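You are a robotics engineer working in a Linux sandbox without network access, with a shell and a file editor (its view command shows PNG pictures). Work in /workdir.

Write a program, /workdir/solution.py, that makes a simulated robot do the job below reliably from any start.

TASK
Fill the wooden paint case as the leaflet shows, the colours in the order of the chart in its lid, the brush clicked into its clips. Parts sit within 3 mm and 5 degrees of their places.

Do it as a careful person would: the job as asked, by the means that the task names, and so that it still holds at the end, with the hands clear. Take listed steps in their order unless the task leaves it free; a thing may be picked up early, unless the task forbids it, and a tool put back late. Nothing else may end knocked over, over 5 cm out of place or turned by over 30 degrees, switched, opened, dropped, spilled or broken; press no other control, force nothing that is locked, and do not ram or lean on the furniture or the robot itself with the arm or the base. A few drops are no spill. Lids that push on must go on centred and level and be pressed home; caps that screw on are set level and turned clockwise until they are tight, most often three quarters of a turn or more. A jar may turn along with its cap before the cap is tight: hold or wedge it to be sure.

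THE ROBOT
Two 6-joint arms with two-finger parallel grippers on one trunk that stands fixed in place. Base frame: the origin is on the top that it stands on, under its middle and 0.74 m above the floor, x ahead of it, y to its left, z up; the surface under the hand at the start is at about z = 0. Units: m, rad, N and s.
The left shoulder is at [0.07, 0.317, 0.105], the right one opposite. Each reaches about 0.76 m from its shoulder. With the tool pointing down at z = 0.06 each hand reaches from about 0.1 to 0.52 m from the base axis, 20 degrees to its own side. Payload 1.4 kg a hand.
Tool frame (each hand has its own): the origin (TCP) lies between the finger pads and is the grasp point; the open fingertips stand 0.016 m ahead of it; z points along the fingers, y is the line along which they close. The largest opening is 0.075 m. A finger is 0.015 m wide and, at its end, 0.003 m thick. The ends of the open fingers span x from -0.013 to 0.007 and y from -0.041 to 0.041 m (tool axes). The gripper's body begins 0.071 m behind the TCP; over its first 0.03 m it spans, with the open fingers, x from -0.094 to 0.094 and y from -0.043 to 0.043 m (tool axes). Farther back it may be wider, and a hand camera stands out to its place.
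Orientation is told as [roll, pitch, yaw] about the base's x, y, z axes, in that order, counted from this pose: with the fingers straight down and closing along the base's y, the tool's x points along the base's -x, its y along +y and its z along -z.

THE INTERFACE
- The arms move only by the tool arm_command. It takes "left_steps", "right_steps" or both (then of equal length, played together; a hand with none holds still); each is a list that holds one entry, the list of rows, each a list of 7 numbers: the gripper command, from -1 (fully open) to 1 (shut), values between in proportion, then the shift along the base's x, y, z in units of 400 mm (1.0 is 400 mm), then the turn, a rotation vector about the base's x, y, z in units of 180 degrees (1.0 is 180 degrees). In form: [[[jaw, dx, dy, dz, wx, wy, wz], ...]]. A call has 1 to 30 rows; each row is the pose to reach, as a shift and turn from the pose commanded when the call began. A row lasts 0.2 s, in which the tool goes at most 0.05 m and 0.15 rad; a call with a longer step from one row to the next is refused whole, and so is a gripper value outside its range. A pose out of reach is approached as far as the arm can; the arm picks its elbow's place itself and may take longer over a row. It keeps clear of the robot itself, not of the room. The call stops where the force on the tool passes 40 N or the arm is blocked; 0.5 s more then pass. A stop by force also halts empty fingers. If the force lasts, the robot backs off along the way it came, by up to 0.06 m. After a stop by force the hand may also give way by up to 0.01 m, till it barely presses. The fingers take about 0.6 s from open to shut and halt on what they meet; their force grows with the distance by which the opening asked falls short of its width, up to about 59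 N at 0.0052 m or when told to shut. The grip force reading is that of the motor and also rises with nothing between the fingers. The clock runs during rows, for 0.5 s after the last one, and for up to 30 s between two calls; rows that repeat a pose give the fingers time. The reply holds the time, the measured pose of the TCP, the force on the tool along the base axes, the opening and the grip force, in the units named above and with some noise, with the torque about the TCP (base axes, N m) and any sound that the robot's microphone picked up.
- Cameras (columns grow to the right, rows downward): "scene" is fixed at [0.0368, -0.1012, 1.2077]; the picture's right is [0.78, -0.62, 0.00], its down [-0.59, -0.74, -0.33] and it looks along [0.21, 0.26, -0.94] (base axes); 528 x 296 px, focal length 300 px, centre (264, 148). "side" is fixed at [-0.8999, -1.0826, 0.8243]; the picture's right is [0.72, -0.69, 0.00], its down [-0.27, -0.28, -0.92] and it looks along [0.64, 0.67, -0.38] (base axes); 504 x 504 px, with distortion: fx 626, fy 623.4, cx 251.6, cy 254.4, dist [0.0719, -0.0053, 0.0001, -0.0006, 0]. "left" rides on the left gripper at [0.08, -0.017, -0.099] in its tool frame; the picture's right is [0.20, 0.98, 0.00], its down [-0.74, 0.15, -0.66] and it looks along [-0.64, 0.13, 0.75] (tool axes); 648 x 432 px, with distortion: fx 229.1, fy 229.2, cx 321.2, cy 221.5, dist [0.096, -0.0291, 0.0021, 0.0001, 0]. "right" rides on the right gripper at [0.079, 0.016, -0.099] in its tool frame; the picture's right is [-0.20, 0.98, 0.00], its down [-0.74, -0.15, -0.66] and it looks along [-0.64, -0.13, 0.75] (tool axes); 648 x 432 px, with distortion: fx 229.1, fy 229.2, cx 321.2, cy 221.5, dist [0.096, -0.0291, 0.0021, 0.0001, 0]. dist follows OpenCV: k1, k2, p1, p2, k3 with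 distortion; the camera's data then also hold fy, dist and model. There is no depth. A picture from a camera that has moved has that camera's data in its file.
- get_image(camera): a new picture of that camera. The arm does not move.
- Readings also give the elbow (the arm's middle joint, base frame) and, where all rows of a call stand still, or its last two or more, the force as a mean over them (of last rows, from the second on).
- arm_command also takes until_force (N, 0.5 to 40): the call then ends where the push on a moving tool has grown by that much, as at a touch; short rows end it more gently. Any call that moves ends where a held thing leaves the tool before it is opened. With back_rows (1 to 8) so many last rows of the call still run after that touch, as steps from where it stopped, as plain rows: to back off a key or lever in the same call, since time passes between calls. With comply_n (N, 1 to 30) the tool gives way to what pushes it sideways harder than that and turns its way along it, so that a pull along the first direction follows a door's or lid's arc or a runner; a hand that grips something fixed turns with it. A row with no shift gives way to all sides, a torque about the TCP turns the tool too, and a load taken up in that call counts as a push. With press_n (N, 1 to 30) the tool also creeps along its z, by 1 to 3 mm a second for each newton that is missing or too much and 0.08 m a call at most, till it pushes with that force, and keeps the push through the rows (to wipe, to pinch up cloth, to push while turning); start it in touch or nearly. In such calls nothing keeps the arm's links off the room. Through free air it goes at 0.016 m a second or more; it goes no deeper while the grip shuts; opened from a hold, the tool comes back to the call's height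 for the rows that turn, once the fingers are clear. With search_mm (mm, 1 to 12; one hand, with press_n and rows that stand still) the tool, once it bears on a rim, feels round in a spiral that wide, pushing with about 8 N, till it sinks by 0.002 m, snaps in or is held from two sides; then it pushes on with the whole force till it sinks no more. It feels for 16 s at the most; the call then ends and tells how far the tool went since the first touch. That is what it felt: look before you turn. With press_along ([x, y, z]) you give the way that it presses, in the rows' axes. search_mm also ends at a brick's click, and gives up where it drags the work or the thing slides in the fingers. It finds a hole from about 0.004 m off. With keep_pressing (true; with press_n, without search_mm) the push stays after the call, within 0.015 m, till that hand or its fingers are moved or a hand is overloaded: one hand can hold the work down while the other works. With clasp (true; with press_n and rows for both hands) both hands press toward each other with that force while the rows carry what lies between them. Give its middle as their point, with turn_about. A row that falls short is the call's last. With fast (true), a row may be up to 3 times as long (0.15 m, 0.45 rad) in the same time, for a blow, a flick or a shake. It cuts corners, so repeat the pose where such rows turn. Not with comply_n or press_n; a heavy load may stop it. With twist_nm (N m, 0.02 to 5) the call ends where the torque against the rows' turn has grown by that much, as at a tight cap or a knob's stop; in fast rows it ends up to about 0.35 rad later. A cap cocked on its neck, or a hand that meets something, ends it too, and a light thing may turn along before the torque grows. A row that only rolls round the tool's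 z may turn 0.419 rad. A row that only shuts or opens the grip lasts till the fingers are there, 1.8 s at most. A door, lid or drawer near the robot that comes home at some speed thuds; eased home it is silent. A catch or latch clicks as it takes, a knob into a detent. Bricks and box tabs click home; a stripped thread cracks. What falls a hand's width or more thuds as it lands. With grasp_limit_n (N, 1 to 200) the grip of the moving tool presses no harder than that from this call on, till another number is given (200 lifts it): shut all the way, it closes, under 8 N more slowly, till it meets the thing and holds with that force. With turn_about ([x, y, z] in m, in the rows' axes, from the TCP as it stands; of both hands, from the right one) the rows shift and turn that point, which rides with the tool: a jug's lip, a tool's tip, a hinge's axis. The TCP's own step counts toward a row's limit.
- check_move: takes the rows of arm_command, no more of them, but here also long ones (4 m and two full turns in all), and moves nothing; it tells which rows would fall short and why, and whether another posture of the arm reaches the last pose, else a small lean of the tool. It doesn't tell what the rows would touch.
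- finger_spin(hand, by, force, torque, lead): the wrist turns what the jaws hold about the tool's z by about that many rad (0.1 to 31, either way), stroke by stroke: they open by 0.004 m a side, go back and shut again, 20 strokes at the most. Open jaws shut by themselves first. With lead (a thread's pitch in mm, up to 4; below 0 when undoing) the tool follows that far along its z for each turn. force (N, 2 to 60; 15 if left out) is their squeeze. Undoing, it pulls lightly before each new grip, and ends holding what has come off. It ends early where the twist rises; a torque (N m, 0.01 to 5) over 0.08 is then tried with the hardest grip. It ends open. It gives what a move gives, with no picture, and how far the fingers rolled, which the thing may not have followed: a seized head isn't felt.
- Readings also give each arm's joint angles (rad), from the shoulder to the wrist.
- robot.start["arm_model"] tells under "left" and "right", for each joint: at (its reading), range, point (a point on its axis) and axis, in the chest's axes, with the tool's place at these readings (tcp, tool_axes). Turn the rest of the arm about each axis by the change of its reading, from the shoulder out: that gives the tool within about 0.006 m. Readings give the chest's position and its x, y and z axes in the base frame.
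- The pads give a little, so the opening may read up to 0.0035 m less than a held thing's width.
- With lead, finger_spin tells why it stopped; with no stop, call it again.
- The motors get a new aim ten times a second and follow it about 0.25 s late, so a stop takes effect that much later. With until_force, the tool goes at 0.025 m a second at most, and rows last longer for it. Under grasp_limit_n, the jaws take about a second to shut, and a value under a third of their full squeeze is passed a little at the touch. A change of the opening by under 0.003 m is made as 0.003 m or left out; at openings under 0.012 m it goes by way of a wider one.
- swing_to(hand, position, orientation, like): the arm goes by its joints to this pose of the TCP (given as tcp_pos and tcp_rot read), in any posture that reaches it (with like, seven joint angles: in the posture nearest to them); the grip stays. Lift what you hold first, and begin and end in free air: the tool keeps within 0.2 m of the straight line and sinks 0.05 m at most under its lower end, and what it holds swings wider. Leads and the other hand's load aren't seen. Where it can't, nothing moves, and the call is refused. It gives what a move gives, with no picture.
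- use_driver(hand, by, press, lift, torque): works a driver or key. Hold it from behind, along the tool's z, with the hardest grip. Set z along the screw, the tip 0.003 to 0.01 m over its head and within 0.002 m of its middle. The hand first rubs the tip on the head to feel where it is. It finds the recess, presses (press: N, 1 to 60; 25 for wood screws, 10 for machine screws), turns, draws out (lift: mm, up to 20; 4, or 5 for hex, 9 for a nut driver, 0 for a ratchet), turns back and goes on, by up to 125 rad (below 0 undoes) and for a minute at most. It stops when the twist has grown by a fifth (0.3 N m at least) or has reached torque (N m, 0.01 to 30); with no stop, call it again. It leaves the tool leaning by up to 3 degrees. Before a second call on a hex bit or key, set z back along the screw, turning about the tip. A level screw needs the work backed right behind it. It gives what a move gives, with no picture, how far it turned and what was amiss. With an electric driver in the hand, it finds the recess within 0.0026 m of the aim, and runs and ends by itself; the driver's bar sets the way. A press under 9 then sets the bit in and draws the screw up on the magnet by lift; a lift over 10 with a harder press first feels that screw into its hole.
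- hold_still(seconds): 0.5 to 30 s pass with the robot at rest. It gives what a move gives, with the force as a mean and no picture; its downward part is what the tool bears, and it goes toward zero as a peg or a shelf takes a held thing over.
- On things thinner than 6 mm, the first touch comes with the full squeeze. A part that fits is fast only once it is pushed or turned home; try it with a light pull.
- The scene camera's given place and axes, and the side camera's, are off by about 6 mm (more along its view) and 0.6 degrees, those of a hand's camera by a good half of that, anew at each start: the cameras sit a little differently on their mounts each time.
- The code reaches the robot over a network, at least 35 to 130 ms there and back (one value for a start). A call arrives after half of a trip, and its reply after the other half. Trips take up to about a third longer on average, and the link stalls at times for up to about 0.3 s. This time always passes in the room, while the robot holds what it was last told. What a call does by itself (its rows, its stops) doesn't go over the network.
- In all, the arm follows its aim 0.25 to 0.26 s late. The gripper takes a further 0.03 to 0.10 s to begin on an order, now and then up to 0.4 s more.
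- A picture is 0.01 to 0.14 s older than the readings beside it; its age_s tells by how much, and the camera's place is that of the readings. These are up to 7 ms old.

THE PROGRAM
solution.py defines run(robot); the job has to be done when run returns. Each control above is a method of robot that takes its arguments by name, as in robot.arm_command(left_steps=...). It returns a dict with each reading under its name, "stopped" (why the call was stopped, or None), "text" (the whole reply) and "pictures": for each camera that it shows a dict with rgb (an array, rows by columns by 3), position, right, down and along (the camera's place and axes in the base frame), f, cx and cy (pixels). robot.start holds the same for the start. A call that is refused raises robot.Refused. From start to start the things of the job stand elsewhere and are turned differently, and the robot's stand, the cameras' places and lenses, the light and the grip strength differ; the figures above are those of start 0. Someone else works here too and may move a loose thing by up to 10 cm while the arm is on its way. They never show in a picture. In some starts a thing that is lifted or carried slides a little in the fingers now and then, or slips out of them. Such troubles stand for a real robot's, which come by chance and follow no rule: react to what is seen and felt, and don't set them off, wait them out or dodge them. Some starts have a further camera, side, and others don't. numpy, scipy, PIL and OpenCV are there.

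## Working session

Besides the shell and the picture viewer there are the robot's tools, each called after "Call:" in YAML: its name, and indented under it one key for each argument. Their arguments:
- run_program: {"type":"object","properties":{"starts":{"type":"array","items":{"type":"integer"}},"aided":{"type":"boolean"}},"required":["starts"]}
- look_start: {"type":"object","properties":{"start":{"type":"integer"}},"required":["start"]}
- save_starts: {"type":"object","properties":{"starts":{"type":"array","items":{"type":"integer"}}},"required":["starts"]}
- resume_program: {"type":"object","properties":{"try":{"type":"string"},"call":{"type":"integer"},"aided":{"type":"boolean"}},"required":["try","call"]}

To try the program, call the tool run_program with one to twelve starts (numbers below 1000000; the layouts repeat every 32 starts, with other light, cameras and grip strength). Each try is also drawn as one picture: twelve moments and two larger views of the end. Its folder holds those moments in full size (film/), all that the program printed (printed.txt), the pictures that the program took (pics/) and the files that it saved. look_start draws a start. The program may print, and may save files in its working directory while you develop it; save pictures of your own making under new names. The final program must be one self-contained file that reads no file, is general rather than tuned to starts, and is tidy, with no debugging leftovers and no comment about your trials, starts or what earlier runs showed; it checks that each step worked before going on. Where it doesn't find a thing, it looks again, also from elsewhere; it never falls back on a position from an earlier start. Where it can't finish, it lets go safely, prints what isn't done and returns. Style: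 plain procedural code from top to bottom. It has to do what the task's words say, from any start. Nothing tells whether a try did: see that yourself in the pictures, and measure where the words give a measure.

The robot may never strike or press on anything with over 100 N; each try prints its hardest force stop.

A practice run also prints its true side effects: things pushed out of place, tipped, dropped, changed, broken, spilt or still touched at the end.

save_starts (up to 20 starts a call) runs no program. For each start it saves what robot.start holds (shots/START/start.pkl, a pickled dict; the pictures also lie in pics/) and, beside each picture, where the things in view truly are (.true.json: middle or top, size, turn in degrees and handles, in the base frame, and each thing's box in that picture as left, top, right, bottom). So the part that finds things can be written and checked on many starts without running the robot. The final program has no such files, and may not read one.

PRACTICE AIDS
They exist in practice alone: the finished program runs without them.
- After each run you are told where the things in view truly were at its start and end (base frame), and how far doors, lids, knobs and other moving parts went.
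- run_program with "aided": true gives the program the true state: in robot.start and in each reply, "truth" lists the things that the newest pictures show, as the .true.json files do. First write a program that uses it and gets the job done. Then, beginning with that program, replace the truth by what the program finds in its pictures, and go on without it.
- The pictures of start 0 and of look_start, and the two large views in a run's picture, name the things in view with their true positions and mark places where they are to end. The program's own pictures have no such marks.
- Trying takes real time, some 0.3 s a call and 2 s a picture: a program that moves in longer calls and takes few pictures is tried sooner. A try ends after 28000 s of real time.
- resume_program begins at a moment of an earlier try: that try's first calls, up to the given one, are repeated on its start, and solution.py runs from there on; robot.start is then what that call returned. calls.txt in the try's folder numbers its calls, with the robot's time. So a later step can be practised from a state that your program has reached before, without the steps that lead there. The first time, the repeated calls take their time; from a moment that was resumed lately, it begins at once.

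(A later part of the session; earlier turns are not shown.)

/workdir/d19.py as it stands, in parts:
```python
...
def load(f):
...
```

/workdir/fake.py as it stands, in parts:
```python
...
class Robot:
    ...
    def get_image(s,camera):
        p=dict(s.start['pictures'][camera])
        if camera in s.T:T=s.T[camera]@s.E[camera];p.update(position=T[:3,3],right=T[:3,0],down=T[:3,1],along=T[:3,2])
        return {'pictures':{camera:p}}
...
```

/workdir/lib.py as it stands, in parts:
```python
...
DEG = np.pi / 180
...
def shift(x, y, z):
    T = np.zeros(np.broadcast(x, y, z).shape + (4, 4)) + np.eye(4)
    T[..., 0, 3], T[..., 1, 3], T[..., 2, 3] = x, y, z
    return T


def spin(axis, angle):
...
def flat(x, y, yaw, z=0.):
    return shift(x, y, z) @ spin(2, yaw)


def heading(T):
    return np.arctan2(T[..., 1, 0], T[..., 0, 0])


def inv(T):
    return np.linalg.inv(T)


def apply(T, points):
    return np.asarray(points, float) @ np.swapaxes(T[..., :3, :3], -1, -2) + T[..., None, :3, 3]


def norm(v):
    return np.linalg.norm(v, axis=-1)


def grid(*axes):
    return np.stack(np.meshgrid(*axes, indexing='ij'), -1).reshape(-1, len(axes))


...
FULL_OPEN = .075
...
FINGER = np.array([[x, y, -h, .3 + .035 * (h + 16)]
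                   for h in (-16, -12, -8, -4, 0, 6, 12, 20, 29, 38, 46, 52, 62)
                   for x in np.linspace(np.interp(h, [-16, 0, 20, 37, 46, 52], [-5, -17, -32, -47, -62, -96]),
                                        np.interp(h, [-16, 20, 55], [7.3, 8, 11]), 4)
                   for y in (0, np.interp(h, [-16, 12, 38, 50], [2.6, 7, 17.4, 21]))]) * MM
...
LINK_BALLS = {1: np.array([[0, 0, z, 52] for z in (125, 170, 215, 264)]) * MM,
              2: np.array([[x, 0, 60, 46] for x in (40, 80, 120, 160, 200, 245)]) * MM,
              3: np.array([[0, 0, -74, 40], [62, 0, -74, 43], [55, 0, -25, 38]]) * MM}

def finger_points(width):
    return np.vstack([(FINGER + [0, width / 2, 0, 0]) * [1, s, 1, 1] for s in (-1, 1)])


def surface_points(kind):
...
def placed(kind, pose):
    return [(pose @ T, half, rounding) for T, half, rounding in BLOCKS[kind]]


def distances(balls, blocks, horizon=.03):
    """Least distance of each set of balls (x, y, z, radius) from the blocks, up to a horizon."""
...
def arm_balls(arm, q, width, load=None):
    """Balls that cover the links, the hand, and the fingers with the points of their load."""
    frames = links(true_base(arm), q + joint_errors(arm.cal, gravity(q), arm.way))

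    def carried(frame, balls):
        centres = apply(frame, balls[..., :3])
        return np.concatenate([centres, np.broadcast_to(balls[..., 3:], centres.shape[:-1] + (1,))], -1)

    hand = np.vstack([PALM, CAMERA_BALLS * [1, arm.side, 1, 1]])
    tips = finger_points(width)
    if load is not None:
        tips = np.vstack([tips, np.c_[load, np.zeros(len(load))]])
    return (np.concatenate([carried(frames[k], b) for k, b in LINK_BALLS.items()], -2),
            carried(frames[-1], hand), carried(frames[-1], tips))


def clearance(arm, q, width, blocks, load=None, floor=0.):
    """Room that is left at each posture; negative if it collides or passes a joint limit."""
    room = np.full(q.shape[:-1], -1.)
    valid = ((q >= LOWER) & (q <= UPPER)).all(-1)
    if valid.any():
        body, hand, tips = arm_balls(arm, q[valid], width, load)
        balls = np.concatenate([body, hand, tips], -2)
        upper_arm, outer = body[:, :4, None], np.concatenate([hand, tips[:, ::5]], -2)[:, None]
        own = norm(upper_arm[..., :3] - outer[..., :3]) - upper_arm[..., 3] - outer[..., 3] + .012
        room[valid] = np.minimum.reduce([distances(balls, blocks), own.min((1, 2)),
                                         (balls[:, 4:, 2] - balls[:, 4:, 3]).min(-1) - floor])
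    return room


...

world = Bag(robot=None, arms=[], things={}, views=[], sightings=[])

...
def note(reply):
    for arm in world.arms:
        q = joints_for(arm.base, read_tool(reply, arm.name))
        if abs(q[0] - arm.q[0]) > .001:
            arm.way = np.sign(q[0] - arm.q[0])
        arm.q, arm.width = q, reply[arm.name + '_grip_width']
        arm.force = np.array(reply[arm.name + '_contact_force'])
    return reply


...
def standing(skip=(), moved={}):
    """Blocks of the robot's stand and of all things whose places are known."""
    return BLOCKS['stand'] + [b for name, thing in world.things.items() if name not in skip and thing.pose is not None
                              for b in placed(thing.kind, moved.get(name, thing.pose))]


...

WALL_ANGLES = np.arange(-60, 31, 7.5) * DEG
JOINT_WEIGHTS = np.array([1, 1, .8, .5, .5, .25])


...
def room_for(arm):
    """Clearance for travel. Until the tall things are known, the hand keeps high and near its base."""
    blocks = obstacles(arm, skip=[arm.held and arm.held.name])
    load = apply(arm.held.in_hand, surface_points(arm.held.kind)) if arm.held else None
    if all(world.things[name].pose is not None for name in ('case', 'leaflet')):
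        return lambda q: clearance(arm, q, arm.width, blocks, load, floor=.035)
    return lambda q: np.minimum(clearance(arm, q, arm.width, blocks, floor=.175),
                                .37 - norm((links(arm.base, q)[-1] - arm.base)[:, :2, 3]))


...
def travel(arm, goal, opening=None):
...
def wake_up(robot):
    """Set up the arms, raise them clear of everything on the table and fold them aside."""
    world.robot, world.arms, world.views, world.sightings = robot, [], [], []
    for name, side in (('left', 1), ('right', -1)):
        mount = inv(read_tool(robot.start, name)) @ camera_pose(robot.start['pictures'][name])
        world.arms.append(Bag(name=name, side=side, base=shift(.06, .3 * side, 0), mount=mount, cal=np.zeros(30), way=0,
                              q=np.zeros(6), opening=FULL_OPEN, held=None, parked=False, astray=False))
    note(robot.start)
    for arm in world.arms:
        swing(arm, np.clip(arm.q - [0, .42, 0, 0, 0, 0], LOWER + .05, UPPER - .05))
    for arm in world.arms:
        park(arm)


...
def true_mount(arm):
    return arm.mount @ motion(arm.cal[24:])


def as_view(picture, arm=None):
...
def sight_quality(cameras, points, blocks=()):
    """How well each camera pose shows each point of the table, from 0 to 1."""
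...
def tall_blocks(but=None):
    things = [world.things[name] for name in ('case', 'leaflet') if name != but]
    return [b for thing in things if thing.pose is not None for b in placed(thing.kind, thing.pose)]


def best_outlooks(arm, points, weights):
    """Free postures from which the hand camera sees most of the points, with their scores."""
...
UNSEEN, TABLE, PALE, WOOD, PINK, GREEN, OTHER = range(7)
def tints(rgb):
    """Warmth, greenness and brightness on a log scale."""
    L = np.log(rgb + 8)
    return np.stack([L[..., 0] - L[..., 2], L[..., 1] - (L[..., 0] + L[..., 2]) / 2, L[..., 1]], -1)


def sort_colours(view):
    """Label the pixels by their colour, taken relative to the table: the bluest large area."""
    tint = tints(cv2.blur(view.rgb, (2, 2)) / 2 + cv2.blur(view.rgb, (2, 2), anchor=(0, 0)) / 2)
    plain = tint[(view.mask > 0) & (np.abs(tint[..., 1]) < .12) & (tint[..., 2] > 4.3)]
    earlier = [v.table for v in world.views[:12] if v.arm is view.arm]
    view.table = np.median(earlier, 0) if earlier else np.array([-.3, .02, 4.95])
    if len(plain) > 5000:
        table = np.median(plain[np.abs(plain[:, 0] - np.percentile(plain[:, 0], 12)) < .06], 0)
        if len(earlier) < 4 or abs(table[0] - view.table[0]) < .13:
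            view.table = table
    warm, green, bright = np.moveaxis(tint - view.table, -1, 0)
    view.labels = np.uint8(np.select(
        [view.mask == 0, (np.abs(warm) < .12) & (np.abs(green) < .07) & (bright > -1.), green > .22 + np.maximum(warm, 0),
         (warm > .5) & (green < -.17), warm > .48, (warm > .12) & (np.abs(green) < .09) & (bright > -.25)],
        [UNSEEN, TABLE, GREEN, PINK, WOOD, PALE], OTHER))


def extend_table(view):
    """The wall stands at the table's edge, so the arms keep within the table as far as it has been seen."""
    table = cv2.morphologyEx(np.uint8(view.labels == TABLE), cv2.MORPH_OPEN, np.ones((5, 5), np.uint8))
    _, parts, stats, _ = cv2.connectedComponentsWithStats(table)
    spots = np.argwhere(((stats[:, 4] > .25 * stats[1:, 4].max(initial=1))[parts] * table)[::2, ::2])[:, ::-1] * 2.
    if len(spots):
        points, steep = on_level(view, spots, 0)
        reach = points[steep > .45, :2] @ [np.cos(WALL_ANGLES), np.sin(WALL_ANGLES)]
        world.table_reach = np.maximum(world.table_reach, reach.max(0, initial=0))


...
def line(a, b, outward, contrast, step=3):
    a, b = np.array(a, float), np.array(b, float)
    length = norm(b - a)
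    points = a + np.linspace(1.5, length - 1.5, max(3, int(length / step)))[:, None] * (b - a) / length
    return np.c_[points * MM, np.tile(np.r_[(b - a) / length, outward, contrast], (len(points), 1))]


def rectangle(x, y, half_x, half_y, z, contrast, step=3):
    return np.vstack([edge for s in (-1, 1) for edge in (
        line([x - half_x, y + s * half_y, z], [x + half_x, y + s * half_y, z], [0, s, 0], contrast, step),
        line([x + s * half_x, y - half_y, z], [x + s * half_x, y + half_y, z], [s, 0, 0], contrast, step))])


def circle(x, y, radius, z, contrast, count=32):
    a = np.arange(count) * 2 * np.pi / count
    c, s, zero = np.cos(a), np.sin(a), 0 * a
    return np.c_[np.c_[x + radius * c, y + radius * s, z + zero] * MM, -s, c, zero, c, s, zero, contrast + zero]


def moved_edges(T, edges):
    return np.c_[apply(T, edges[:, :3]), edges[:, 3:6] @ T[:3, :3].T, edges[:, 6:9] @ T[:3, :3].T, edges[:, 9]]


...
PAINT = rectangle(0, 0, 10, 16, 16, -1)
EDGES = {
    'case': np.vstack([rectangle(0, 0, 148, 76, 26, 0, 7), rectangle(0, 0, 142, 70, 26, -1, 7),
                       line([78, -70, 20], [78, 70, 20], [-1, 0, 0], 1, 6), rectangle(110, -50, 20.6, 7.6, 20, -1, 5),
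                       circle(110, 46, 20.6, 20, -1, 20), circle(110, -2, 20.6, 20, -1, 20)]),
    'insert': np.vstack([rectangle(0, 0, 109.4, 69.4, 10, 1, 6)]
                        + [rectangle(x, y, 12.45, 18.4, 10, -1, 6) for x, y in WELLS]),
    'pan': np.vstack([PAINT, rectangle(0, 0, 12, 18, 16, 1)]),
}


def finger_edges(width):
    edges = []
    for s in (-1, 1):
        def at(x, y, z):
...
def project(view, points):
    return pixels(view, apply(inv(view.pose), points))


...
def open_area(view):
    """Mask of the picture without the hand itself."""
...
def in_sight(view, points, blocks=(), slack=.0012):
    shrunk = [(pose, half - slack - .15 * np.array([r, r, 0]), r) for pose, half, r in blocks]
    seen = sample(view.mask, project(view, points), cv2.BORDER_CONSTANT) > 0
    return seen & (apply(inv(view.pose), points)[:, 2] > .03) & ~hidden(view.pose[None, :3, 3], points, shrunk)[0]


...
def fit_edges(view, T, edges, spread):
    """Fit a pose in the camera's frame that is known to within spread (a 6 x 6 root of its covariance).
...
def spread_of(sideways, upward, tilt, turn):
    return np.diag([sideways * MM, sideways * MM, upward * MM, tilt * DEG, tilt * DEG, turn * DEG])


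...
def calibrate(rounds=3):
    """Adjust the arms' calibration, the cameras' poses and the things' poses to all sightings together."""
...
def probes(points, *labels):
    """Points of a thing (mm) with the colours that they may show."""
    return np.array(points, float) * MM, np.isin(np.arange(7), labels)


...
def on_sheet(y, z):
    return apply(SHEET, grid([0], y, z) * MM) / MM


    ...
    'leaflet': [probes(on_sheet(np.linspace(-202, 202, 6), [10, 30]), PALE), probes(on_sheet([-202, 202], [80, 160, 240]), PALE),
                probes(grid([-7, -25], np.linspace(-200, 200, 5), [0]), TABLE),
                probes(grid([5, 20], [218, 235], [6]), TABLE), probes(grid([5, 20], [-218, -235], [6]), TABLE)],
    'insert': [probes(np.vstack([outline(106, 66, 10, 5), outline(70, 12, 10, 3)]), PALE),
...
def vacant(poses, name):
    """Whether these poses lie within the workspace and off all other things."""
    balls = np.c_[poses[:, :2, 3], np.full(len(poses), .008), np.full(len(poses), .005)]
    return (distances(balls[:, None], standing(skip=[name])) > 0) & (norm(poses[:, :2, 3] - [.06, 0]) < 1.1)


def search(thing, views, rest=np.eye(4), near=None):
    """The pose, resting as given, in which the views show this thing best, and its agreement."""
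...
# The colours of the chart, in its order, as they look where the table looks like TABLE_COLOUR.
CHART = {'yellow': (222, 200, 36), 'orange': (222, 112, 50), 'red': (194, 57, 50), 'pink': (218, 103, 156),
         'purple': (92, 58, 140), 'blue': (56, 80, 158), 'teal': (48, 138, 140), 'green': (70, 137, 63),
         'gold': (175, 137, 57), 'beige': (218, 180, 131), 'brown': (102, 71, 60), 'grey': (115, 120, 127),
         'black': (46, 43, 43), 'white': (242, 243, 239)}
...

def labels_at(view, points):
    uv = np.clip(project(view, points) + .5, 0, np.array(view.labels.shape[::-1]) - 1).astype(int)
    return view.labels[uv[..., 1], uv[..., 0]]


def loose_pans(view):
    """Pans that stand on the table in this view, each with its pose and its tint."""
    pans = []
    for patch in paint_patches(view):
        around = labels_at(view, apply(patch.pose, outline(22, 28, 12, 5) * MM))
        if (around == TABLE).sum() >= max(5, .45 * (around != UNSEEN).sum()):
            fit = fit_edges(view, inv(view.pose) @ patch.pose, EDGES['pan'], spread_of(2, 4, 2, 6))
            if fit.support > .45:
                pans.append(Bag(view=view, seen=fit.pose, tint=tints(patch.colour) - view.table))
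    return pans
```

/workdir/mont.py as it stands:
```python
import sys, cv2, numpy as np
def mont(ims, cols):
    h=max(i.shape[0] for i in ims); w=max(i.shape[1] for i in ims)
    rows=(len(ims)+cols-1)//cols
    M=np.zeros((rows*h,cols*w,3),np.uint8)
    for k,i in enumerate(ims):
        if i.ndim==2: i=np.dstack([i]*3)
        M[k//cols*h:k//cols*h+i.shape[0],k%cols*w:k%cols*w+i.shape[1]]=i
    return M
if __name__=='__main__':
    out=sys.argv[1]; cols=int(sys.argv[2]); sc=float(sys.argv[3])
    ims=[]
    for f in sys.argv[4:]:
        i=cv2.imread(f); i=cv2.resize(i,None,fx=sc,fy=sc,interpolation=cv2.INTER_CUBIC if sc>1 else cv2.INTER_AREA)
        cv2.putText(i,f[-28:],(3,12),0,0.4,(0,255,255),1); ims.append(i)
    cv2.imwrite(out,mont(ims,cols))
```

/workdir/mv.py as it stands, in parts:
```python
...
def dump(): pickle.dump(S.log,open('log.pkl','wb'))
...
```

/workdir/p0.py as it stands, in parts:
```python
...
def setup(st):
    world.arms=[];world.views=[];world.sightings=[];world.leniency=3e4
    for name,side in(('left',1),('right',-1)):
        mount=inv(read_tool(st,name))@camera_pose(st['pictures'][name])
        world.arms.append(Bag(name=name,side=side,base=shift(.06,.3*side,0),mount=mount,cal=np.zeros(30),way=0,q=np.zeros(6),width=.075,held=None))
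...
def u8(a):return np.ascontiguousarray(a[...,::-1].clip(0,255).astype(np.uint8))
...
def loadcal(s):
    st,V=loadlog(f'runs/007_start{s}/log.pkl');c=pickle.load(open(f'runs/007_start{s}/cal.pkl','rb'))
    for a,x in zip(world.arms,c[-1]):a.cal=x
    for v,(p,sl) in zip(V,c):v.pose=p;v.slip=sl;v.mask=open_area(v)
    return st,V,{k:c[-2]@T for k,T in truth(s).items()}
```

```bash
cd /workdir && python3 - <<'E'
from p0 import *
log=pickle.load(open('runs/008_start0/log.pkl','rb'))
for l in log[2::10]:print(l[0],l[1],(l[3]-l[2])/DEG)
print()
for l in log[:25]:print(l[0],(l[2]-l[1])/DEG,(l[3]-l[1])/DEG)
E
grep -c . runs/008_start0/calls.txt; sed -n 20,24p runs/008_start0/calls.txt | cut -c1-300
```

```text
A [-0.27  0.64  1.24  1.26  0.05 -0.27] [-0.06  0.35 -0.04 -0.04 -0.1  -0.05]
C [-0.27  0.64  1.24  1.26  0.05 -0.27] [ 0.11 -0.03 -0.32  0.37  0.29  0.08]
E [-0.27  0.64  1.24  1.26  0.05 -0.27] [ 0.05 -0.37 -0.02  0.18  0.04 -0.1 ]
B [-0.31  0.52  1.23  1.33 -0.06 -0.32] [ 0.03 -0.04 -0.22  0.26  0.22 -0.14]
D [-0.31  0.52  1.23  1.33 -0.06 -0.32] [-0.1  -0.12  0.04 -0.02 -0.06 -0.15]
A [-0.33  0.64  1.23  1.37 -0.02 -0.36] [-0.26 -0.39  0.13  0.36 -0.25 -0.4 ]
C [-0.33  0.64  1.23  1.37 -0.02 -0.36] [ 0.23 -0.45 -0.17  0.2   0.36  0.31]
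E [-0.33  0.64  1.23  1.37 -0.02 -0.36] [ 0.23 -0.25 -0.15  0.02  0.26  0.2 ]
B [-0.2   0.6   1.19  1.33 -0.01 -0.25] [ 0.07 -0.07 -0.07  0.03  0.01  0.03]
D [-0.2   0.6   1.19  1.33 -0.01 -0.25] [-0.08  0.19 -0.51  0.35 -0.08 -0.28]
A [-0.26  0.58  1.21  1.34  0.01 -0.35] [-0.02  0.19 -0.26  0.3  -0.11  0.01]
C [-0.26  0.58  1.21  1.34  0.01 -0.35] [ 0.14 -0.19 -0.32  0.23  0.37  0.08]
E [-0.26  0.58  1.21  1.34  0.01 -0.35] [ 0.19  0.2  -0.92  0.54  0.41  0.02]
B [-0.26  0.61  1.17  1.46  0.04 -0.35] [-0.11  0.56 -0.98  0.57  0.01 -0.32]
D [-0.26  0.61  1.17  1.46  0.04 -0.35] [-0.69  0.89 -1.17 -4.03  1.48 -0.64]
A [-0.31  0.59  1.2   1.32 -0.01 -0.25] [-0.68  1.47 -1.14 -4.27  2.01 -0.36]
C [-0.31  0.59  1.2   1.32 -0.01 -0.25] [-0.23  0.73 -1.17 -4.14  2.14  0.24]
E [-0.31  0.59  1.2   1.32 -0.01 -0.25] [-0.42  0.62 -0.84 -4.22  1.89  0.04]
B [-0.28  0.56  1.25  1.3  -0.04 -0.28] [-0.65  0.8  -0.79 -4.28  1.55 -0.23]
D [-0.28  0.56  1.25  1.3  -0.04 -0.28] [-0.54  1.12 -1.12 -4.08  1.66 -0.06]

A [0. 0. 0. 0. 0. 0.] [-0.13  0.62 -0.28  0.34 -0.03 -0.03]
A [ 0.13 -0.62  0.28 -0.34  0.03  0.03] [-0.13 -0.01 -0.04 -0.08 -0.08 -0.03]
A [ 0.26 -0.61  0.32 -0.25  0.11  0.06] [ 0.2  -0.26  0.28 -0.29  0.    0.01]
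A [ 0.06 -0.35  0.04  0.04  0.1   0.05] [ 0.05 -0.16  0.01  0.03  0.05 -0.14]
A [ 0.01 -0.19  0.03  0.    0.05  0.19] [ 0.06 -0.21  0.1  -0.04  0.04  0.27]
B [0. 0. 0. 0. 0. 0.] [-0.1  -0.33  0.34 -0.11  0.05 -0.  ]
B [0. 0. 0. 0. 0. 0.] [-0.03  0.19 -0.21  0.15 -0.   -0.28]
B [ 0.03 -0.19  0.21 -0.15  0.    0.28] [ 0.01 -0.19 -0.   -0.03 -0.16  0.34]
B [ 0.02 -0.    0.21 -0.12  0.16 -0.06] [ 0.11  0.1   0.26 -0.01  0.11 -0.08]
B [-0.09 -0.1  -0.04 -0.11  0.04  0.03] [-0.03 -0.22  0.11 -0.23  0.22 -0.16]
C [0. 0. 0. 0. 0. 0.] [-0.07 -0.37  0.13 -0.14  0.39  0.08]
C [0. 0. 0. 0. 0. 0.] [ 0.08 -0.4   0.23 -0.1   0.01  0.06]
C [-0.08  0.4  -0.23  0.1  -0.01 -0.06] [ 0.04  0.37 -0.54  0.48  0.28  0.01]
C [-0.11  0.03  0.32 -0.37 -0.29 -0.08] [ 0.08 -0.4   0.36 -0.5  -0.07  0.29]
C [-0.2   0.42 -0.04  0.13 -0.22 -0.37] [ 0.06  0.19  0.17  0.02  0.19 -0.13]
D [0. 0. 0. 0. 0. 0.] [-0.08 -0.87  0.66 -0.64  0.15  0.02]
D [0. 0. 0. 0. 0. 0.] [ 0.01 -0.25  0.39 -0.13  0.08  0.11]
D [-0.01  0.25 -0.39  0.13 -0.08 -0.11] [ 0.04  0.23 -0.38  0.1  -0.17 -0.15]
D [-0.05  0.02 -0.    0.03  0.09  0.04] [-0.07 -0.18  0.56 -0.35 -0.03 -0.09]
D [ 0.02  0.21 -0.57  0.38  0.12  0.13] [ 0.11  0.38 -0.47  0.41  0.28  0.31]
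E [0. 0. 0. 0. 0. 0.] [ 0.13  0.11 -0.5   0.37  0.19  0.22]
E [0. 0. 0. 0. 0. 0.] [ 0.05 -0.5   0.14 -0.14  0.18  0.03]
E [-0.05  0.5  -0.14  0.14 -0.18 -0.03] [ 0.01  0.13 -0.16  0.32 -0.14 -0.13]
E [-0.05  0.37  0.02 -0.18 -0.04  0.1 ] [ 0.13  0.08 -0.22  0.13  0.19  0.4 ]
E [-0.18  0.29  0.24 -0.31 -0.24 -0.3 ] [-0.08 -0.44  0.78 -0.47 -0.19 -0.39]
245
20 39.8 s arm_command
21 41.9 s arm_command
22 44.0 s arm_command
23 46.2 s arm_command
24 47.7 s arm_command
```

```bash
cd /workdir
python3 - <<'E'
import pickle
d=pickle.load(open('shots/0/start.pkl','rb'));print([j['range'] for j in d['arm_model']['left']['joints']] if 'joints' in d['arm_model']['left'] else d['arm_model']['left']);print(d.keys());print(d['text'][-500:] if 'text' in d else '')
E
cat d19.py | head -30; sed -n 1,200p f1.py | head -40
```

```text
{'at': [-1.03027, 0.02409, 0.0, 1.74812, 1.36101, 1.57952, -1.02782], 'range': [[-2.58309, 3.01942], [-1.53589, 2.05949], [0.0, 0.0], [0.03491, 3.05433], [-1.53589, 1.53589], [0.03491, 3.10669], [-2.05949, 2.05949]], 'point': [[0.06, 0.3, -0.0409], [0.0703, 0.3171, 0.0], [0.0703, 0.3171, 0.0], [0.0736, 0.3226, 0.264], [0.2033, 0.5387, 0.2737], [0.2239, 0.5731, 0.2001], [0.2035, 0.5397, 0.1644]], 'axis': [[0.0, 0.0, -1.0], [-0.8574, 0.5146, 0.0], [0.0, 0.0, 0.0], [-0.8574, 0.5146, 0.0], [-0.8574, 0.5146, 0.0], [0.5146, 0.8574, 0.0084], [0.0032, -0.0117, 0.9999]], 'slides': [False, False, False, False, False, False, False], 'tcp': [0.1591, 0.5411, 0.0336], 'tool_axes': [[-1.0, -0.0025, 0.0032], [-0.0025, 0.9999, 0.0117], [-0.0032, 0.0117, -0.9999]]}
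dict_keys(['stopped', 'text', 'clock', 'left_tcp_pos', 'left_tcp_rot', 'left_contact_force', 'left_ft_torque', 'left_grip_width', 'left_grip_force', 'left_joint angles', 'left_elbow', 'right_tcp_pos', 'right_tcp_rot', 'right_contact_force', 'right_ft_torque', 'right_grip_width', 'right_grip_force', 'right_joint angles', 'right_elbow', 'chest position', 'chest axes', 'pictures', 'arm_model'])
nt angles: [-1.03, 0.024, 0.0, 1.749, 1.361, 1.58, -1.028]
left_elbow: [0.074, 0.323, 0.3691]
right_tcp_pos: [0.3977, -0.2967, 0.121]
right_tcp_rot: [0.005, 0.028, 0.002]
right_contact_force: [-0.3, 0.0, 0.8]
right_ft_torque: [0.01, 0.01, 0.02]
right_grip_width: 0.075
right_grip_force: 0.0
right_joint angles: [0.007, 0.459, 0.0, 1.279, 1.433, 1.566, 0.003]
right_elbow: [0.197, -0.299, 0.342]
chest position: [-0.0001, 0.0001, 0.1051]
chest axes: [[1.0, 0.0, 0.0], [0.0, 1.0, 0.0], [0.0, 0.0, 1.0]]
from vis0 import *
from mont import mont
D=pickle.load(open('runs/005_start19/par.pkl','rb'))
def grav(h,q):
    def U(q):
        R=Rz(q[0])@Ry(q[1]);p1=R@[0,0,.264];R=R@Ry(q[2]-np.pi/2);p2=p1+R@[.245,0,.06];T=fk(h,q)
        return 9.81*(1.3*p1[2]/2+.9*(p1[2]+p2[2])/2+.4*p2[2]+.9*app(T,[-.044,0,-.11])[2])
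    return -np.array([(U(q+1e-5*e)-U(q))/1e-5 for e in np.eye(6)])
def load(f):
    out=[]
    for tag,h,r,cmd,last in pickle.load(open(f,'rb')):
        if h=='scene':continue
        v=View(r['pictures'][h]);i=list(SIDE).index(h);v.tag=tag;v.hand=h;v.tool={}
        for k in SIDE:
            j=list(SIDE).index(k);Tr=read_pose(last,k);q=ik(k,Tr);G=grav(k,q);b=D['b'][j];R=rv([b[3],b[4],0]);o=np.array([.06,.3*SIDE[k],0])
            v.tool[k]=pose(R,o-R@o+b[:3])@fk(k,q+D['o'][j]+D['g'][j]*G+D['s'][j]*np.tanh(G/.05))
        E=inv(read_pose(last,h))@v.T;v.E0=E;v.E=pose(E[:3,:3]@rv(D['c'][i][3:]),E[:3,3]+D['c'][i][:3]);v.T=v.tool[h]@v.E;v.width=last[h+'_grip_width'];out.append(v)
    return out
def u8(a):return np.ascontiguousarray(a[...,::-1].clip(0,255).astype(np.uint8))
def big(v,x0,y0,x1,y1,k=3):return u8(cv2.resize(v.rgb[y0:y1,x0:x1],None,fx=k,fy=k,interpolation=cv2.INTER_CUBIC))
from lib import *
import json,glob,time
def truth(s):
    d={}
    for f in glob.glob(f'shots/{s}/pics/*.true.json'):
        for t in json.load(open(f))['things']: d[t['name']]=t
    return d
arms=[Bag(name=n,side=s,base=shift(.06,.3*s,0),cal=np.zeros(30),way=0) for n,s in(('left',1),('right',-1))]
COL='yellow orange red pink purple blue teal green gold beige brown grey black white'.split()
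def feas(arm,kind,T,blocks,extra,low):
    G=GRIPS[kind];out=np.full(len(G),-1.)
    for w in set(g.width for g in G):
        i=[k for k,g in enumerate(G) if g.width==w];P=T@np.array([G[k].pose for k in i])
        q=readings_for(arm,shift(0,0,np.array([0,.012,low,.05]))[:,None]@P);q[-1]=np.clip(q[-1],LOWER+.03,UPPER-.03)
        c=clearance(arm,q,w+extra,blocks).min(0);m=np.minimum(q-LOWER,UPPER-q).min((0,2));out[i]=np.where(m>.029,c,-1)
    return out
if __name__=='__main__':
  t0=time.time()
  for s in range(32):
    tr=truth(s);P={n:flat(*t['centre'][:2],t['yaw']*DEG) for n,t in tr.items()};C=P['wooden paint case']
    th={c:('pan',P[c+' paint pan']) for c in COL if c+' paint pan' in P};th={'ins':('insert',P['white pan insert']),**th}
    goal={'ins':C@shift(-.032,0,.008)}
    for k,c in enumerate(COL):goal[c]=C@shift(-.122+.03*(k%7),.038 if k<7 else -.038,.0123)
    out=[]
    for n in list(th):
        kind,T=th[n];bl=BLOCKS['stand']+placed('case',C)+[b for m,(k,t) in th.items() if m!=n for b in placed(k,t)]
        cost=np.array([g.cost for g in GRIPS[kind]]);best=9;bp=9;bq=9;lab=''
        for a in arms:
            pk=np.array([feas(a,kind,T@spin(2,r),bl,.010,.02)>.0005 for r in(0,np.pi)]).any(0);pl=feas(a,kind,goal[n],bl,.003,.022)>0
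            bp=min(bp,np.where(pk,cost,9).min());bq=min(bq,np.where(pl,cost,9).min());best=min(best,np.where(pk&pl,cost,9).min())
        L=inv(C)@T;out+=[] if best<9 else ['r'] if max(bp,bq)<9 else [f'[{n[:3]} pick case({L[0,3]*1e3:.0f},{L[1,3]*1e3:.0f},{heading(L)/DEG%180:.0f}) r{min(norm((T-a.base)[:2,3]) for a in arms):.2f}]']*int(bp==9)+[f'PUT{n[:3]}']*int(bq==9);th[n]=(kind,goal[n])
    ex=[]
    th['d1']=('dipper',C@shift(.11,.046,.008));th['d2']=('dipper',C@shift(.11,-.002,.008));th['e']=('eraser',C@shift(.11,-.05,.008));th['b']=('brush',C@shift(-.032,0,.0345))
    for n in('d1','d2','e','b'):
        kind,T=th[n];bl=BLOCKS['stand']+placed('case',C)+[b for m,(k,t) in th.items() if m!=n and not(n=='d1' and m=='d2') for b in placed(k,t)]
        cost=np.array([g.cost for g in GRIPS[kind]]);ex.append('%.1f'%min(np.where(feas(a,kind,T,bl,.004,.022)>0,cost,9).min() for a in arms))
    print(s,C[:2,3].round(2),int(heading(C)/DEG),' '.join(out).replace('0.0','0').replace('9.0','X'),'|',' '.join(ex).replace('0.0','0').replace('9.0','X'))
  print(time.time()-t0)
```

```bash
cd /workdir && python3 - <<'E'
import re
def sub(f,a,b):
    s=open(f).read();assert a in s,(f,a);open(f,'w').write(s.replace(a,b,1))
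sub('src/b_shapes.py','''def finger_points(width):
    return np.vstack([(FINGER + [0, width / 2, 0, 0]) * [1, s, 1, 1] for s in (-1, 1)])
''','''def finger_points(width):
    finger = FINGER + np.multiply.outer(width, [[0, .5, 0, 0]])
    return np.concatenate([finger * [1, -1, 1, 1], finger], -2)
''')
sub('src/b_shapes.py','''    tips = finger_points(width)
    if load is not None:
        tips = np.vstack([tips, np.c_[load, np.zeros(len(load))]])
    return (np.concatenate([carried(frames[k], b) for k, b in LINK_BALLS.items()], -2),
            carried(frames[-1], hand), carried(frames[-1], tips))
''','''    tips = carried(frames[-1], finger_points(width))
    if load is not None:
        tips = np.concatenate([tips, carried(frames[-1], np.c_[load, np.zeros(len(load))])], -2)
    return np.concatenate([carried(frames[k], b) for k, b in LINK_BALLS.items()], -2), carried(frames[-1], hand), tips
''')
sub('src/b_shapes.py','arm_balls(arm, q[valid], width, load)','arm_balls(arm, q[valid], np.broadcast_to(width, room.shape)[valid], load)')
sub('src/d_move.py','''        if abs(q[0] - arm.q[0]) > .001:
            arm.way = np.sign(q[0] - arm.q[0])
''','''        arm.way = np.clip(arm.way + (q[0] - arm.q[0]) / (.1 * DEG), -1, 1)
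''')
sub('src/d_move.py',"world = Bag(robot=None, arms=[], things={}, views=[], sightings=[])","world = Bag()")
sub('src/d_move.py','''    if all(world.things[name].pose is not None for name in ('case', 'leaflet')):
''','''    if world.surveyed:
''')
sub('src/d_move.py','''    world.robot, world.arms, world.views, world.sightings = robot, [], [], []
''','''    world.robot, world.arms = robot, []
''')
sub('src/e_view.py',"[v.table for v in world.views[:12] if v.arm is view.arm]","[v.table for v in world.views if v.arm is view.arm]")
sub('src/f_fit.py','''    'pan': np.vstack([PAINT, rectangle(0, 0, 12, 18, 16, 1)]),
''','''    'pan': np.vstack([PAINT, rectangle(0, 0, 12, 18, 16, 1)]),
    'dipper': np.vstack([circle(0, 0, 20, 34, 1), circle(0, 0, 19, 34, -1)]),
    'eraser': np.vstack([rectangle(0, 0, 19.75, 6.65, 25.6, 0, 2)]),
    'brush': np.vstack([edge for s in (-1, 1) for edge in (
        line([-85, 2.2 * s, 0], [-35, 4 * s, 0], [0, s, 0], 0), line([-35, 4 * s, 0], [41, 4 * s, 0], [0, s, 0], 0))]
        + [line([41, -3, 3], [41, 3, 3], [1, 0, 0], -1, 1), line([-85, -2, 0], [-85, 2, 0], [-1, 0, 0], 0, 1)]),
''')
sub('src/g_find.py','''                probes(grid([-7, -25], np.linspace(-200, 200, 5), [0]), TABLE),
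''','''                probes(on_sheet([-135, -100, -65, 80, 120], [70]), WOOD, PINK, OTHER),
                probes(grid([-7, -25], np.linspace(-200, 200, 5), [0]), TABLE),
''')
sub('src/g_find.py','''    return (distances(balls[:, None], standing(skip=[name])) > 0) & (norm(poses[:, :2, 3] - [.06, 0]) < 1.1)
''','''    on_table = (poses[:, :2, 3] @ WALL_NORMALS < world.table_reach - .06 * (name == 'leaflet')).all(1)
    return (distances(balls[:, None], standing(skip=[name])) > 0) & on_table & (poses[:, 0, 3] > -.1)
''')
sub('src/g_find.py','within the workspace and off','on the table and off')
sub('src/d_move.py','''WALL_ANGLES = np.arange(-60, 31, 7.5) * DEG
''','''WALL_ANGLES = np.arange(-60, 31, 7.5) * DEG
WALL_NORMALS = np.array([np.cos(WALL_ANGLES), np.sin(WALL_ANGLES)])
''')
sub('src/e_view.py',"[np.cos(WALL_ANGLES), np.sin(WALL_ANGLES)]","WALL_NORMALS")
s=open('src/g_find.py').read()
a=s.index("CHART = {");b=s.index("def labels_at")
s=s[:a]+'''CHART = {'yellow': (221, 194, 37), 'orange': (222, 111, 47), 'red': (197, 56, 52), 'pink': (215, 99, 146),
         'purple': (89, 54, 131), 'blue': (57, 78, 155), 'teal': (52, 145, 144), 'green': (70, 132, 67),
         'gold': (190, 142, 59), 'beige': (214, 185, 143), 'brown': (104, 71, 58), 'grey': (124, 124, 127),
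         'black': (41, 40, 39), 'white': (229, 225, 218)}
TABLE_COLOUR = np.array([128, 142, 156.])


def colour_misfit(view, rgb):
    """How far a colour in this view is from each colour of the chart."""
    warm, green, bright = view.table - tints(TABLE_COLOUR)
    balanced = (rgb + 8) / np.exp([bright - green + warm / 2, bright, bright - green - warm / 2])
    return norm((tints(balanced + 14) - tints(np.array(list(CHART.values())) + 22.)) * [1, 1.3, .8])


'''+s[b:]
s=s.replace('''                pans.append(Bag(view=view, seen=fit.pose, tint=tints(patch.colour) - view.table))''','''                pans.append(Bag(view=view, seen=fit.pose, support=fit.support, misfit=colour_misfit(view, patch.colour)))''').replace('its pose and its tint','its pose and its colour')
open('src/g_find.py','w').write(s)
E
cat > src/h_survey.py <<'E'


# ---------------------------------------------------------------- looking over the table

CELLS = grid(np.arange(.02, .8, .035), np.arange(-.84, .85, .035), [.01])


def look(arm):
    return as_view(world.robot.get_image(camera=arm.name)['pictures'][arm.name], arm)


def measure(view, thing, pose, spread):
    """Fit a thing that is thought to be at this pose; None if too little of it is in sight."""
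    edges = EDGES[thing.kind]
    if thing.kind == 'brush':
        eye = apply(inv(pose), [view.pose[:3, 3]])[0]
        edges = moved_edges(spin(0, np.arctan2(-eye[1], eye[2])), edges)
    seen = in_sight(view, apply(pose, edges[:, :3]), standing(skip=[thing.name]) + placed(thing.kind, pose))
    if seen.sum() < 16:
        return None
    fit = fit_edges(view, inv(view.pose) @ pose, edges[seen], spread)
    fit.view, fit.share, fit.place = view, seen.mean(), view.pose @ fit.pose
    return fit


def level(pose, z=0.):
    return flat(pose[0, 3], pose[1, 3], heading(pose), z)


def missing():
    return [thing for thing in world.things.values() if thing.pose is None and thing.kind in EDGES]


def find_thing(thing, views):
    """Search for a thing by its colours, and make sure of it by its edges."""
    for height in (.017, .004) if thing.kind == 'brush' else (0,):
        pose, score = search(thing, views, shift(0, 0, height))
        if score < .75:
            continue
        if thing.kind == 'leaflet':
            return pose
        quality = sight_quality(np.array([v.pose for v in views]), pose[None, :3, 3] + [0, 0, .03], tall_blocks(thing.kind))
        fits = [measure(views[k], thing, pose, spread_of(4, 1.5, .5, 4)) for k in np.argsort(-quality[:, 0])[:3]]
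        fits = [fit for fit in fits if fit and fit.share > .3 and fit.support > .6]
        if fits:
            return level(max(fits, key=lambda fit: fit.share * fit.support).place, height)
    return None


def find_pans(views):
    """Give the colours that are missing to the pans that stand where nothing is known to be."""
    pans = [pan for view in views for pan in view.pans]
    pans.sort(key=lambda pan: norm(pan.seen[:3, 3]) / pan.support)
    groups = []
    for pan in pans:
        pose = level(pan.view.pose @ pan.seen)
        near = [group for group in groups if norm((group.pose - pose)[:2, 3]) < .015]
        if near:
            near[0].misfits.append(pan.misfit)
        elif vacant(pose[None], None)[0]:
            groups.append(Bag(pose=pose, misfits=[pan.misfit]))
    wanted = [k for k, name in enumerate(CHART) if world.things[name].pose is None]
    if groups and wanted:
        cost = np.array([np.median(group.misfits, 0)[wanted] + .08 / len(group.misfits) for group in groups])
        for i, j in zip(*linear_sum_assignment(np.minimum(cost, .45))):
            if cost[i, j] < .45:
                world.things[list(CHART)[wanted[j]]].pose = groups[i].pose


def identify(views):
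    for view in views:
        if not hasattr(view, 'pans'):
            view.pans = loose_pans(view)
    for thing in missing():
        if thing.kind != 'pan':
            thing.pose = find_thing(thing, views)
    find_pans(views)


def look_further(arms, views, weights):
    """Take one more picture, of the wanted part of the table that these views show worst."""
    if views:
        weights = weights * (1 - .7 * sight_quality(np.array([v.pose for v in views]), CELLS, tall_blocks())).prod(0)
    outlooks = [outlook for arm in arms for outlook in best_outlooks(arm, CELLS, weights)]
    for _, arm, q in sorted(outlooks, key=lambda outlook: -outlook[0]):
        try:
            travel(arm, q, FULL_OPEN)
        except Trouble:
            continue
        views.append(look(arm))
        return


def within_reach(arms):
    """Weights for the table's cells: things lie mostly in front of the arms."""
    distance = np.min([norm(CELLS - arm.base[:3, 3]) for arm in arms], 0)
    on_table = (CELLS[:, :2] @ WALL_NORMALS < world.table_reach).all(1)
    return on_table * np.clip((.74 - distance) / .2, 0, 1) * np.clip((.82 - np.abs(CELLS[:, 1])) / .3, 0, 1)


def calibrate_on_colours():
    """First calibration: the fingers show how each camera sits, and pans of one colour are the same pan."""
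    for view in world.views:
        fit = fit_edges(view, inv(true_mount(view.arm)), finger_edges(view.width), spread_of(3, 3, .25, .25))
        if fit.support > .6:
            world.sightings.append(Bag(**vars(fit), view=view, body=None))
    world.leniency = 3e4
    calibrate(3)
    for view in world.views:
        view.mask = open_area(view)
        view.pans = loose_pans(view)
    for k in range(len(CHART)):
        pans = [pan for view in world.views for pan in view.pans if pan.misfit.argmin() == k]
        if len(pans) > 1:
            poses = np.array([pan.view.pose @ pan.seen for pan in pans])
            apart = norm(poses[:, None, :2, 3] - poses[:, :2, 3])
            middle = np.minimum(apart, .08).sum(1).argmin()
            body = Bag(pose=level(poses[middle]), error=np.zeros(6))
            for pan, pose, distance in zip(pans, poses, apart[middle]):
                if distance < .08:
                    half_turn = spin(2, np.pi * (np.cos(heading(pose) - heading(body.pose)) < 0))
                    fit = fit_edges(pan.view, pan.seen @ half_turn, EDGES['pan'], spread_of(1, 6, 3, 3))
                    world.sightings.append(Bag(**vars(fit), view=pan.view, body=body))
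    world.leniency = 3e4
    calibrate(12)


def calibrate_on_things():
    """Second calibration, on every thing that has been found in every picture that shows it."""
    world.sightings = [s for s in world.sightings if not s.body]
    for thing in world.things.values():
        if thing.kind in ('case', 'insert', 'pan') and thing.pose is not None:
            thing.error = np.zeros(6)
            for view in world.views:
                if norm((view.pose - thing.pose)[:3, 3]) < .55:
                    fit = measure(view, thing, thing.pose, spread_of(2, 2, .7, 2))
                    if fit and fit.support > .6 and fit.share > .4:
                        world.sightings.append(Bag(**vars(fit), body=thing))
    world.leniency = 300
    calibrate(6)


def survey():
    """Calibrate the arms and find all things."""
    for arm in world.arms:
        views = []
        for _ in range(9):
            look_further([arm], views, within_reach([arm]) * (CELLS[:, 1] * arm.side > -.2))
            world.views += views[-1:]
    calibrate_on_colours()
    for view in world.views:
        extend_table(view)
    leaflet = world.things['leaflet']
    for attempt in range(14):
        for name in CHART:
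            world.things[name].pose = None
        identify(world.views)
        if leaflet.pose is None:
            leaflet.pose = find_thing(leaflet, world.views)
        world.surveyed = world.things['case'].pose is not None and (leaflet.pose is not None or attempt > 3)
        if attempt == 0:
            calibrate_on_things()
        if world.surveyed and not missing():
            break
        look_further(world.arms, world.views, within_reach(world.arms))
    calibrate_on_things()
    if world.things['brush'].pose is not None:
        world.things['rest'].pose = level(world.things['brush'].pose)
E
cat > src/z_run.py <<'E'


def lay_out():
    """The things of the job, in the leaflet's order."""
    names = ['case', 'leaflet', 'rest', 'insert', *CHART, 'first dipper', 'second dipper', 'eraser', 'brush']
    world.things = {name: Bag(name=name, kind='pan' if name in CHART else name.split()[-1], pose=None, done=False)
                    for name in names}
    world.views, world.sightings, world.surveyed = [], [], False


def first_glance(robot):
    """The table reaches at least as far as the hands start out, and as far as the scene camera shows it."""
    hands = np.array([robot.start[name + '_tcp_pos'][:2] for name in ('left', 'right')])
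    world.table_reach = (hands @ WALL_NORMALS).max(0) + .1
    extend_table(as_view(robot.start['pictures']['scene']))
E
cat > dbg.py <<'E'

import pickle,time
np.set_printoptions(precision=1,suppress=True,linewidth=170)
TRUE={};CALLS=[0]
class Spy:
    def __init__(s,r):s.r=r;s.start=r.start;s.Refused=r.Refused;s.keep(r.start);s.clock=0
    def keep(s,rep):
        for t in rep.get('truth') or []:TRUE[t['name']]=t
    def __getattr__(s,n):
        def f(**k):
            rep=getattr(s.r,n)(**k);CALLS[0]+=1;s.keep(rep);s.clock=rep.get('clock',s.clock);s.last=rep;return rep
        return f
def tname(t):return {'case':'wooden paint case','insert':'white pan insert'}.get(t.name,t.name+' paint pan')
def tpose(t):
    x=TRUE.get(tname(t));return None if x is None else flat(*x['centre'][:2],x['yaw']*DEG,x['centre'][2]-{'case':.013,'insert':.0155,'pan':.008}[t.kind])
def save(tag):
    r=world.robot;world.robot=None
    d=dict(vars(world));pickle.dump((d,TRUE),open(tag+'.pkl','wb'));world.robot=r
def report():
    P=[(t,tpose(t)) for t in world.things.values() if t.pose is not None and tpose(t) is not None]
    if len(P)>3:
        A=np.array([T[:2,3] for t,T in P]);B=np.array([t.pose[:2,3] for t,T in P]);ok=norm(A-B)<.04
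        a,b=(A-A[ok].mean(0))@[1,1j],(B-B[ok].mean(0))@[1,1j];ang=np.angle((b*a.conj())[ok].sum());e=np.abs(a*np.exp(1j*ang)-b)*1e3
        print('  err median',np.median(e).round(1),'bad',[(t.name,x.round(1)) for (t,T),x in zip(P,e) if x>2.5])
    print('  views',len(world.views),'sight',len(world.sightings),'missing',[t.name for t in world.things.values() if t.pose is None],'clock',world.robot.clock,'calls',CALLS[0],'cpu',round(time.process_time()))
E
cat > t3.py <<'E'
def run(robot):
    robot=Spy(robot);lay_out();first_glance(robot);wake_up(robot);survey();report()
    for v in world.views:v.rgb=v.rgb.astype(np.uint8)
    save('survey')
E
cat > mk.sh <<'E'
#!/bin/bash
cd /workdir; cat src/[a-z]_*.py > lib.py; cat lib.py "$@" > solution.py; python3 -m pyflakes solution.py 2>/dev/null | head
E
chmod +x mk.sh; ./mk.sh dbg.py t3.py; python3 - <<'E'
# offline: replay the logged survey pictures through the new association code
from p0 import *
exec(open('dbg.py').read())
for s in (0,9,13,29,31):
    lay_out();st,log,r=pickle.load(open(f'runs/007_start{s}/log.pkl','rb'));setup(st);t0=time.time();first_glance(Bag(start=st))
    for h,p,way,aim,q,tr in log:
        a=world.arms[h=='right'];a.way=way;world.views.append(as_view(p,a))
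    TRUE.clear()
    for f in glob.glob(f'shots/{s}/pics/*.true.json'):
        for t in json.load(open(f))['things']:TRUE[t['name']]=t
    calibrate_on_colours()
    for v in world.views:extend_table(v)
    identify(world.views);L=world.things['leaflet'];L.pose=find_thing(L,world.views);world.robot=Bag(clock=0);report();calibrate_on_things();report()
    print(s,None if L.pose is None else (L.pose[:2,3]*1e3,heading(L.pose)/DEG),time.time()-t0)
E
```

```text
  err median 1.5 bad [('yellow', np.float64(6.8)), ('blue', np.float64(7.0))]
  views 18 sight 68 missing ['rest', 'orange', 'black', 'brush'] clock 0 calls 0 cpu 6
  err median 0.4 bad []
  views 18 sight 80 missing ['rest', 'orange', 'black', 'brush'] clock 0 calls 0 cpu 7
0 (array([543.7, 439.4]), np.float64(11.920469524813717)) 5.309461355209351
  err median 0.5 bad []
  views 18 sight 84 missing ['rest', 'orange', 'beige', 'first dipper', 'second dipper', 'eraser'] clock 0 calls 0 cpu 12
  err median 0.5 bad []
  views 18 sight 100 missing ['rest', 'orange', 'beige', 'first dipper', 'second dipper', 'eraser'] clock 0 calls 0 cpu 13
9 (array([536.4, 373.7]), np.float64(0.43580980004338815)) 5.258154630661011
  err median 2.4 bad [('yellow', np.float64(2.7)), ('orange', np.float64(2.6)), ('teal', np.float64(3.3)), ('gold', np.float64(2.9)), ('beige', np.float64(3.2)), ('brown', np.float64(2.5)), ('grey', np.float64(2.7)), ('black', np.float64(33.1))]
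  views 18 sight 94 missing ['rest'] clock 0 calls 0 cpu 18
  err median 2.5 bad [('yellow', np.float64(2.6)), ('teal', np.float64(2.9)), ('green', np.float64(2.6)), ('gold', np.float64(3.2)), ('beige', np.float64(3.0)), ('brown', np.float64(2.6)), ('grey', np.float64(2.6)), ('black', np.float64(33.2))]
  views 18 sight 102 missing ['rest'] clock 0 calls 0 cpu 19
13 (array([538.4, 364.1]), np.float64(2.472690549281277)) 5.550634145736694
  err median 1.2 bad [('red', np.float64(2.6)), ('teal', np.float64(4.1))]
  views 18 sight 95 missing ['rest'] clock 0 calls 0 cpu 24
  err median 0.3 bad []
  views 18 sight 110 missing ['rest'] clock 0 calls 0 cpu 25
29 (array([544.4, 481.2]), np.float64(2.2337889111408096)) 5.22285795211792
  err median 2.2 bad [('insert', np.float64(2.9)), ('pink', np.float64(20.6)), ('blue', np.float64(6.2)), ('brown', np.float64(302.3)), ('black', np.float64(4.0))]
  views 18 sight 82 missing ['rest', 'second dipper'] clock 0 calls 0 cpu 30
  err median 1.6 bad [('pink', np.float64(21.2)), ('brown', np.float64(301.3))]
  views 18 sight 85 missing ['rest', 'second dipper'] clock 0 calls 0 cpu 31
31 (array([525.9, 384.9]), np.float64(6.269599930026993)) 4.742387771606445
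```

```bash
cd /workdir && cat > q0.py <<'E'
from p0 import *
exec(open('dbg.py').read())
def replay(s):
    lay_out();st,log,r=pickle.load(open(f'runs/007_start{s}/log.pkl','rb'));setup(st);first_glance(Bag(start=st))
    for h,p,way,aim,q,tr in log:
        a=world.arms[h=='right'];a.way=way;world.views.append(as_view(p,a))
    TRUE.clear()
    for f in glob.glob(f'shots/{s}/pics/*.true.json'):
        for t in json.load(open(f))['things']:TRUE[t['name']]=t
    calibrate_on_colours()
    for v in world.views:extend_table(v)
    identify(world.views);world.robot=Bag(clock=0);calibrate_on_things()
def crop(v,pose,kind,half=40,k=3,txt='',more=()):
    c=project(v,pose[None,:3,3]+[0,0,.01])[0];c=np.int32(np.clip(c,half,np.array([648,432])-half))
    im=u8(cv2.resize(np.float32(v.rgb[c[1]-half:c[1]+half,c[0]-half:c[0]+half]),None,fx=k,fy=k,interpolation=cv2.INTER_CUBIC))
    for P,kd,col in [(pose,kind,(0,255,0))]+[(P,kd,(255,0,255)) for P,kd in more]:
      if kd:
        for u in (project(v,apply(P,EDGES[kd][:,:3]))-c+half+.5)*k-.5:
            if np.abs(u).max()<2000:cv2.circle(im,tuple(np.int32(u*16)),10,col,-1,cv2.LINE_AA,4)
    cv2.putText(im,txt,(2,12),0,.42,(0,255,255),1);return im
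def best_views(pose,n,but=None):
    q=sight_quality(np.array([v.pose for v in world.views]),pose[None,:3,3]+[0,0,.03],tall_blocks(but))[:,0];return [world.views[k] for k in np.argsort(-q)[:n]]
def restore(f):
    d,T=pickle.load(open(f,'rb'));vars(world).update(d);TRUE.clear();TRUE.update(T);world.robot=Bag(clock=0)
    for v in world.views:v.rgb=np.float32(v.rgb)
E
python3 - <<'E'
from q0 import *
ims=[]
for s,names in((13,['black']),(31,['pink','brown']),(9,['first dipper','eraser'])):
    replay(s)
    for n in names:
        t=world.things[n]
        if t.kind=='pan':
            for v in world.views:
                for p in v.pans:
                    if norm((v.pose@p.seen-t.pose)[:2,3])<.045 and len(ims)<12:ims.append(crop(v,v.pose@p.seen,'pan',txt=f'{s} {n} {p.support:.2f} {p.misfit.min():.2f} z{(v.pose@p.seen)[2,3]*1e3:.0f}'))
        else:
            P,sc=search(t,world.views)
            for v in best_views(P,3):
                f=measure(v,t,P,spread_of(4,1.5,.5,4));ims.append(crop(v,f.place if f else P,t.kind,txt=f'{n} {sc:.2f} '+(f'{f.support:.2f} {f.share:.2f}' if f else '')))
cv2.imwrite('v/a.png',mont(ims,6))
E
```

```text
(no output)
```

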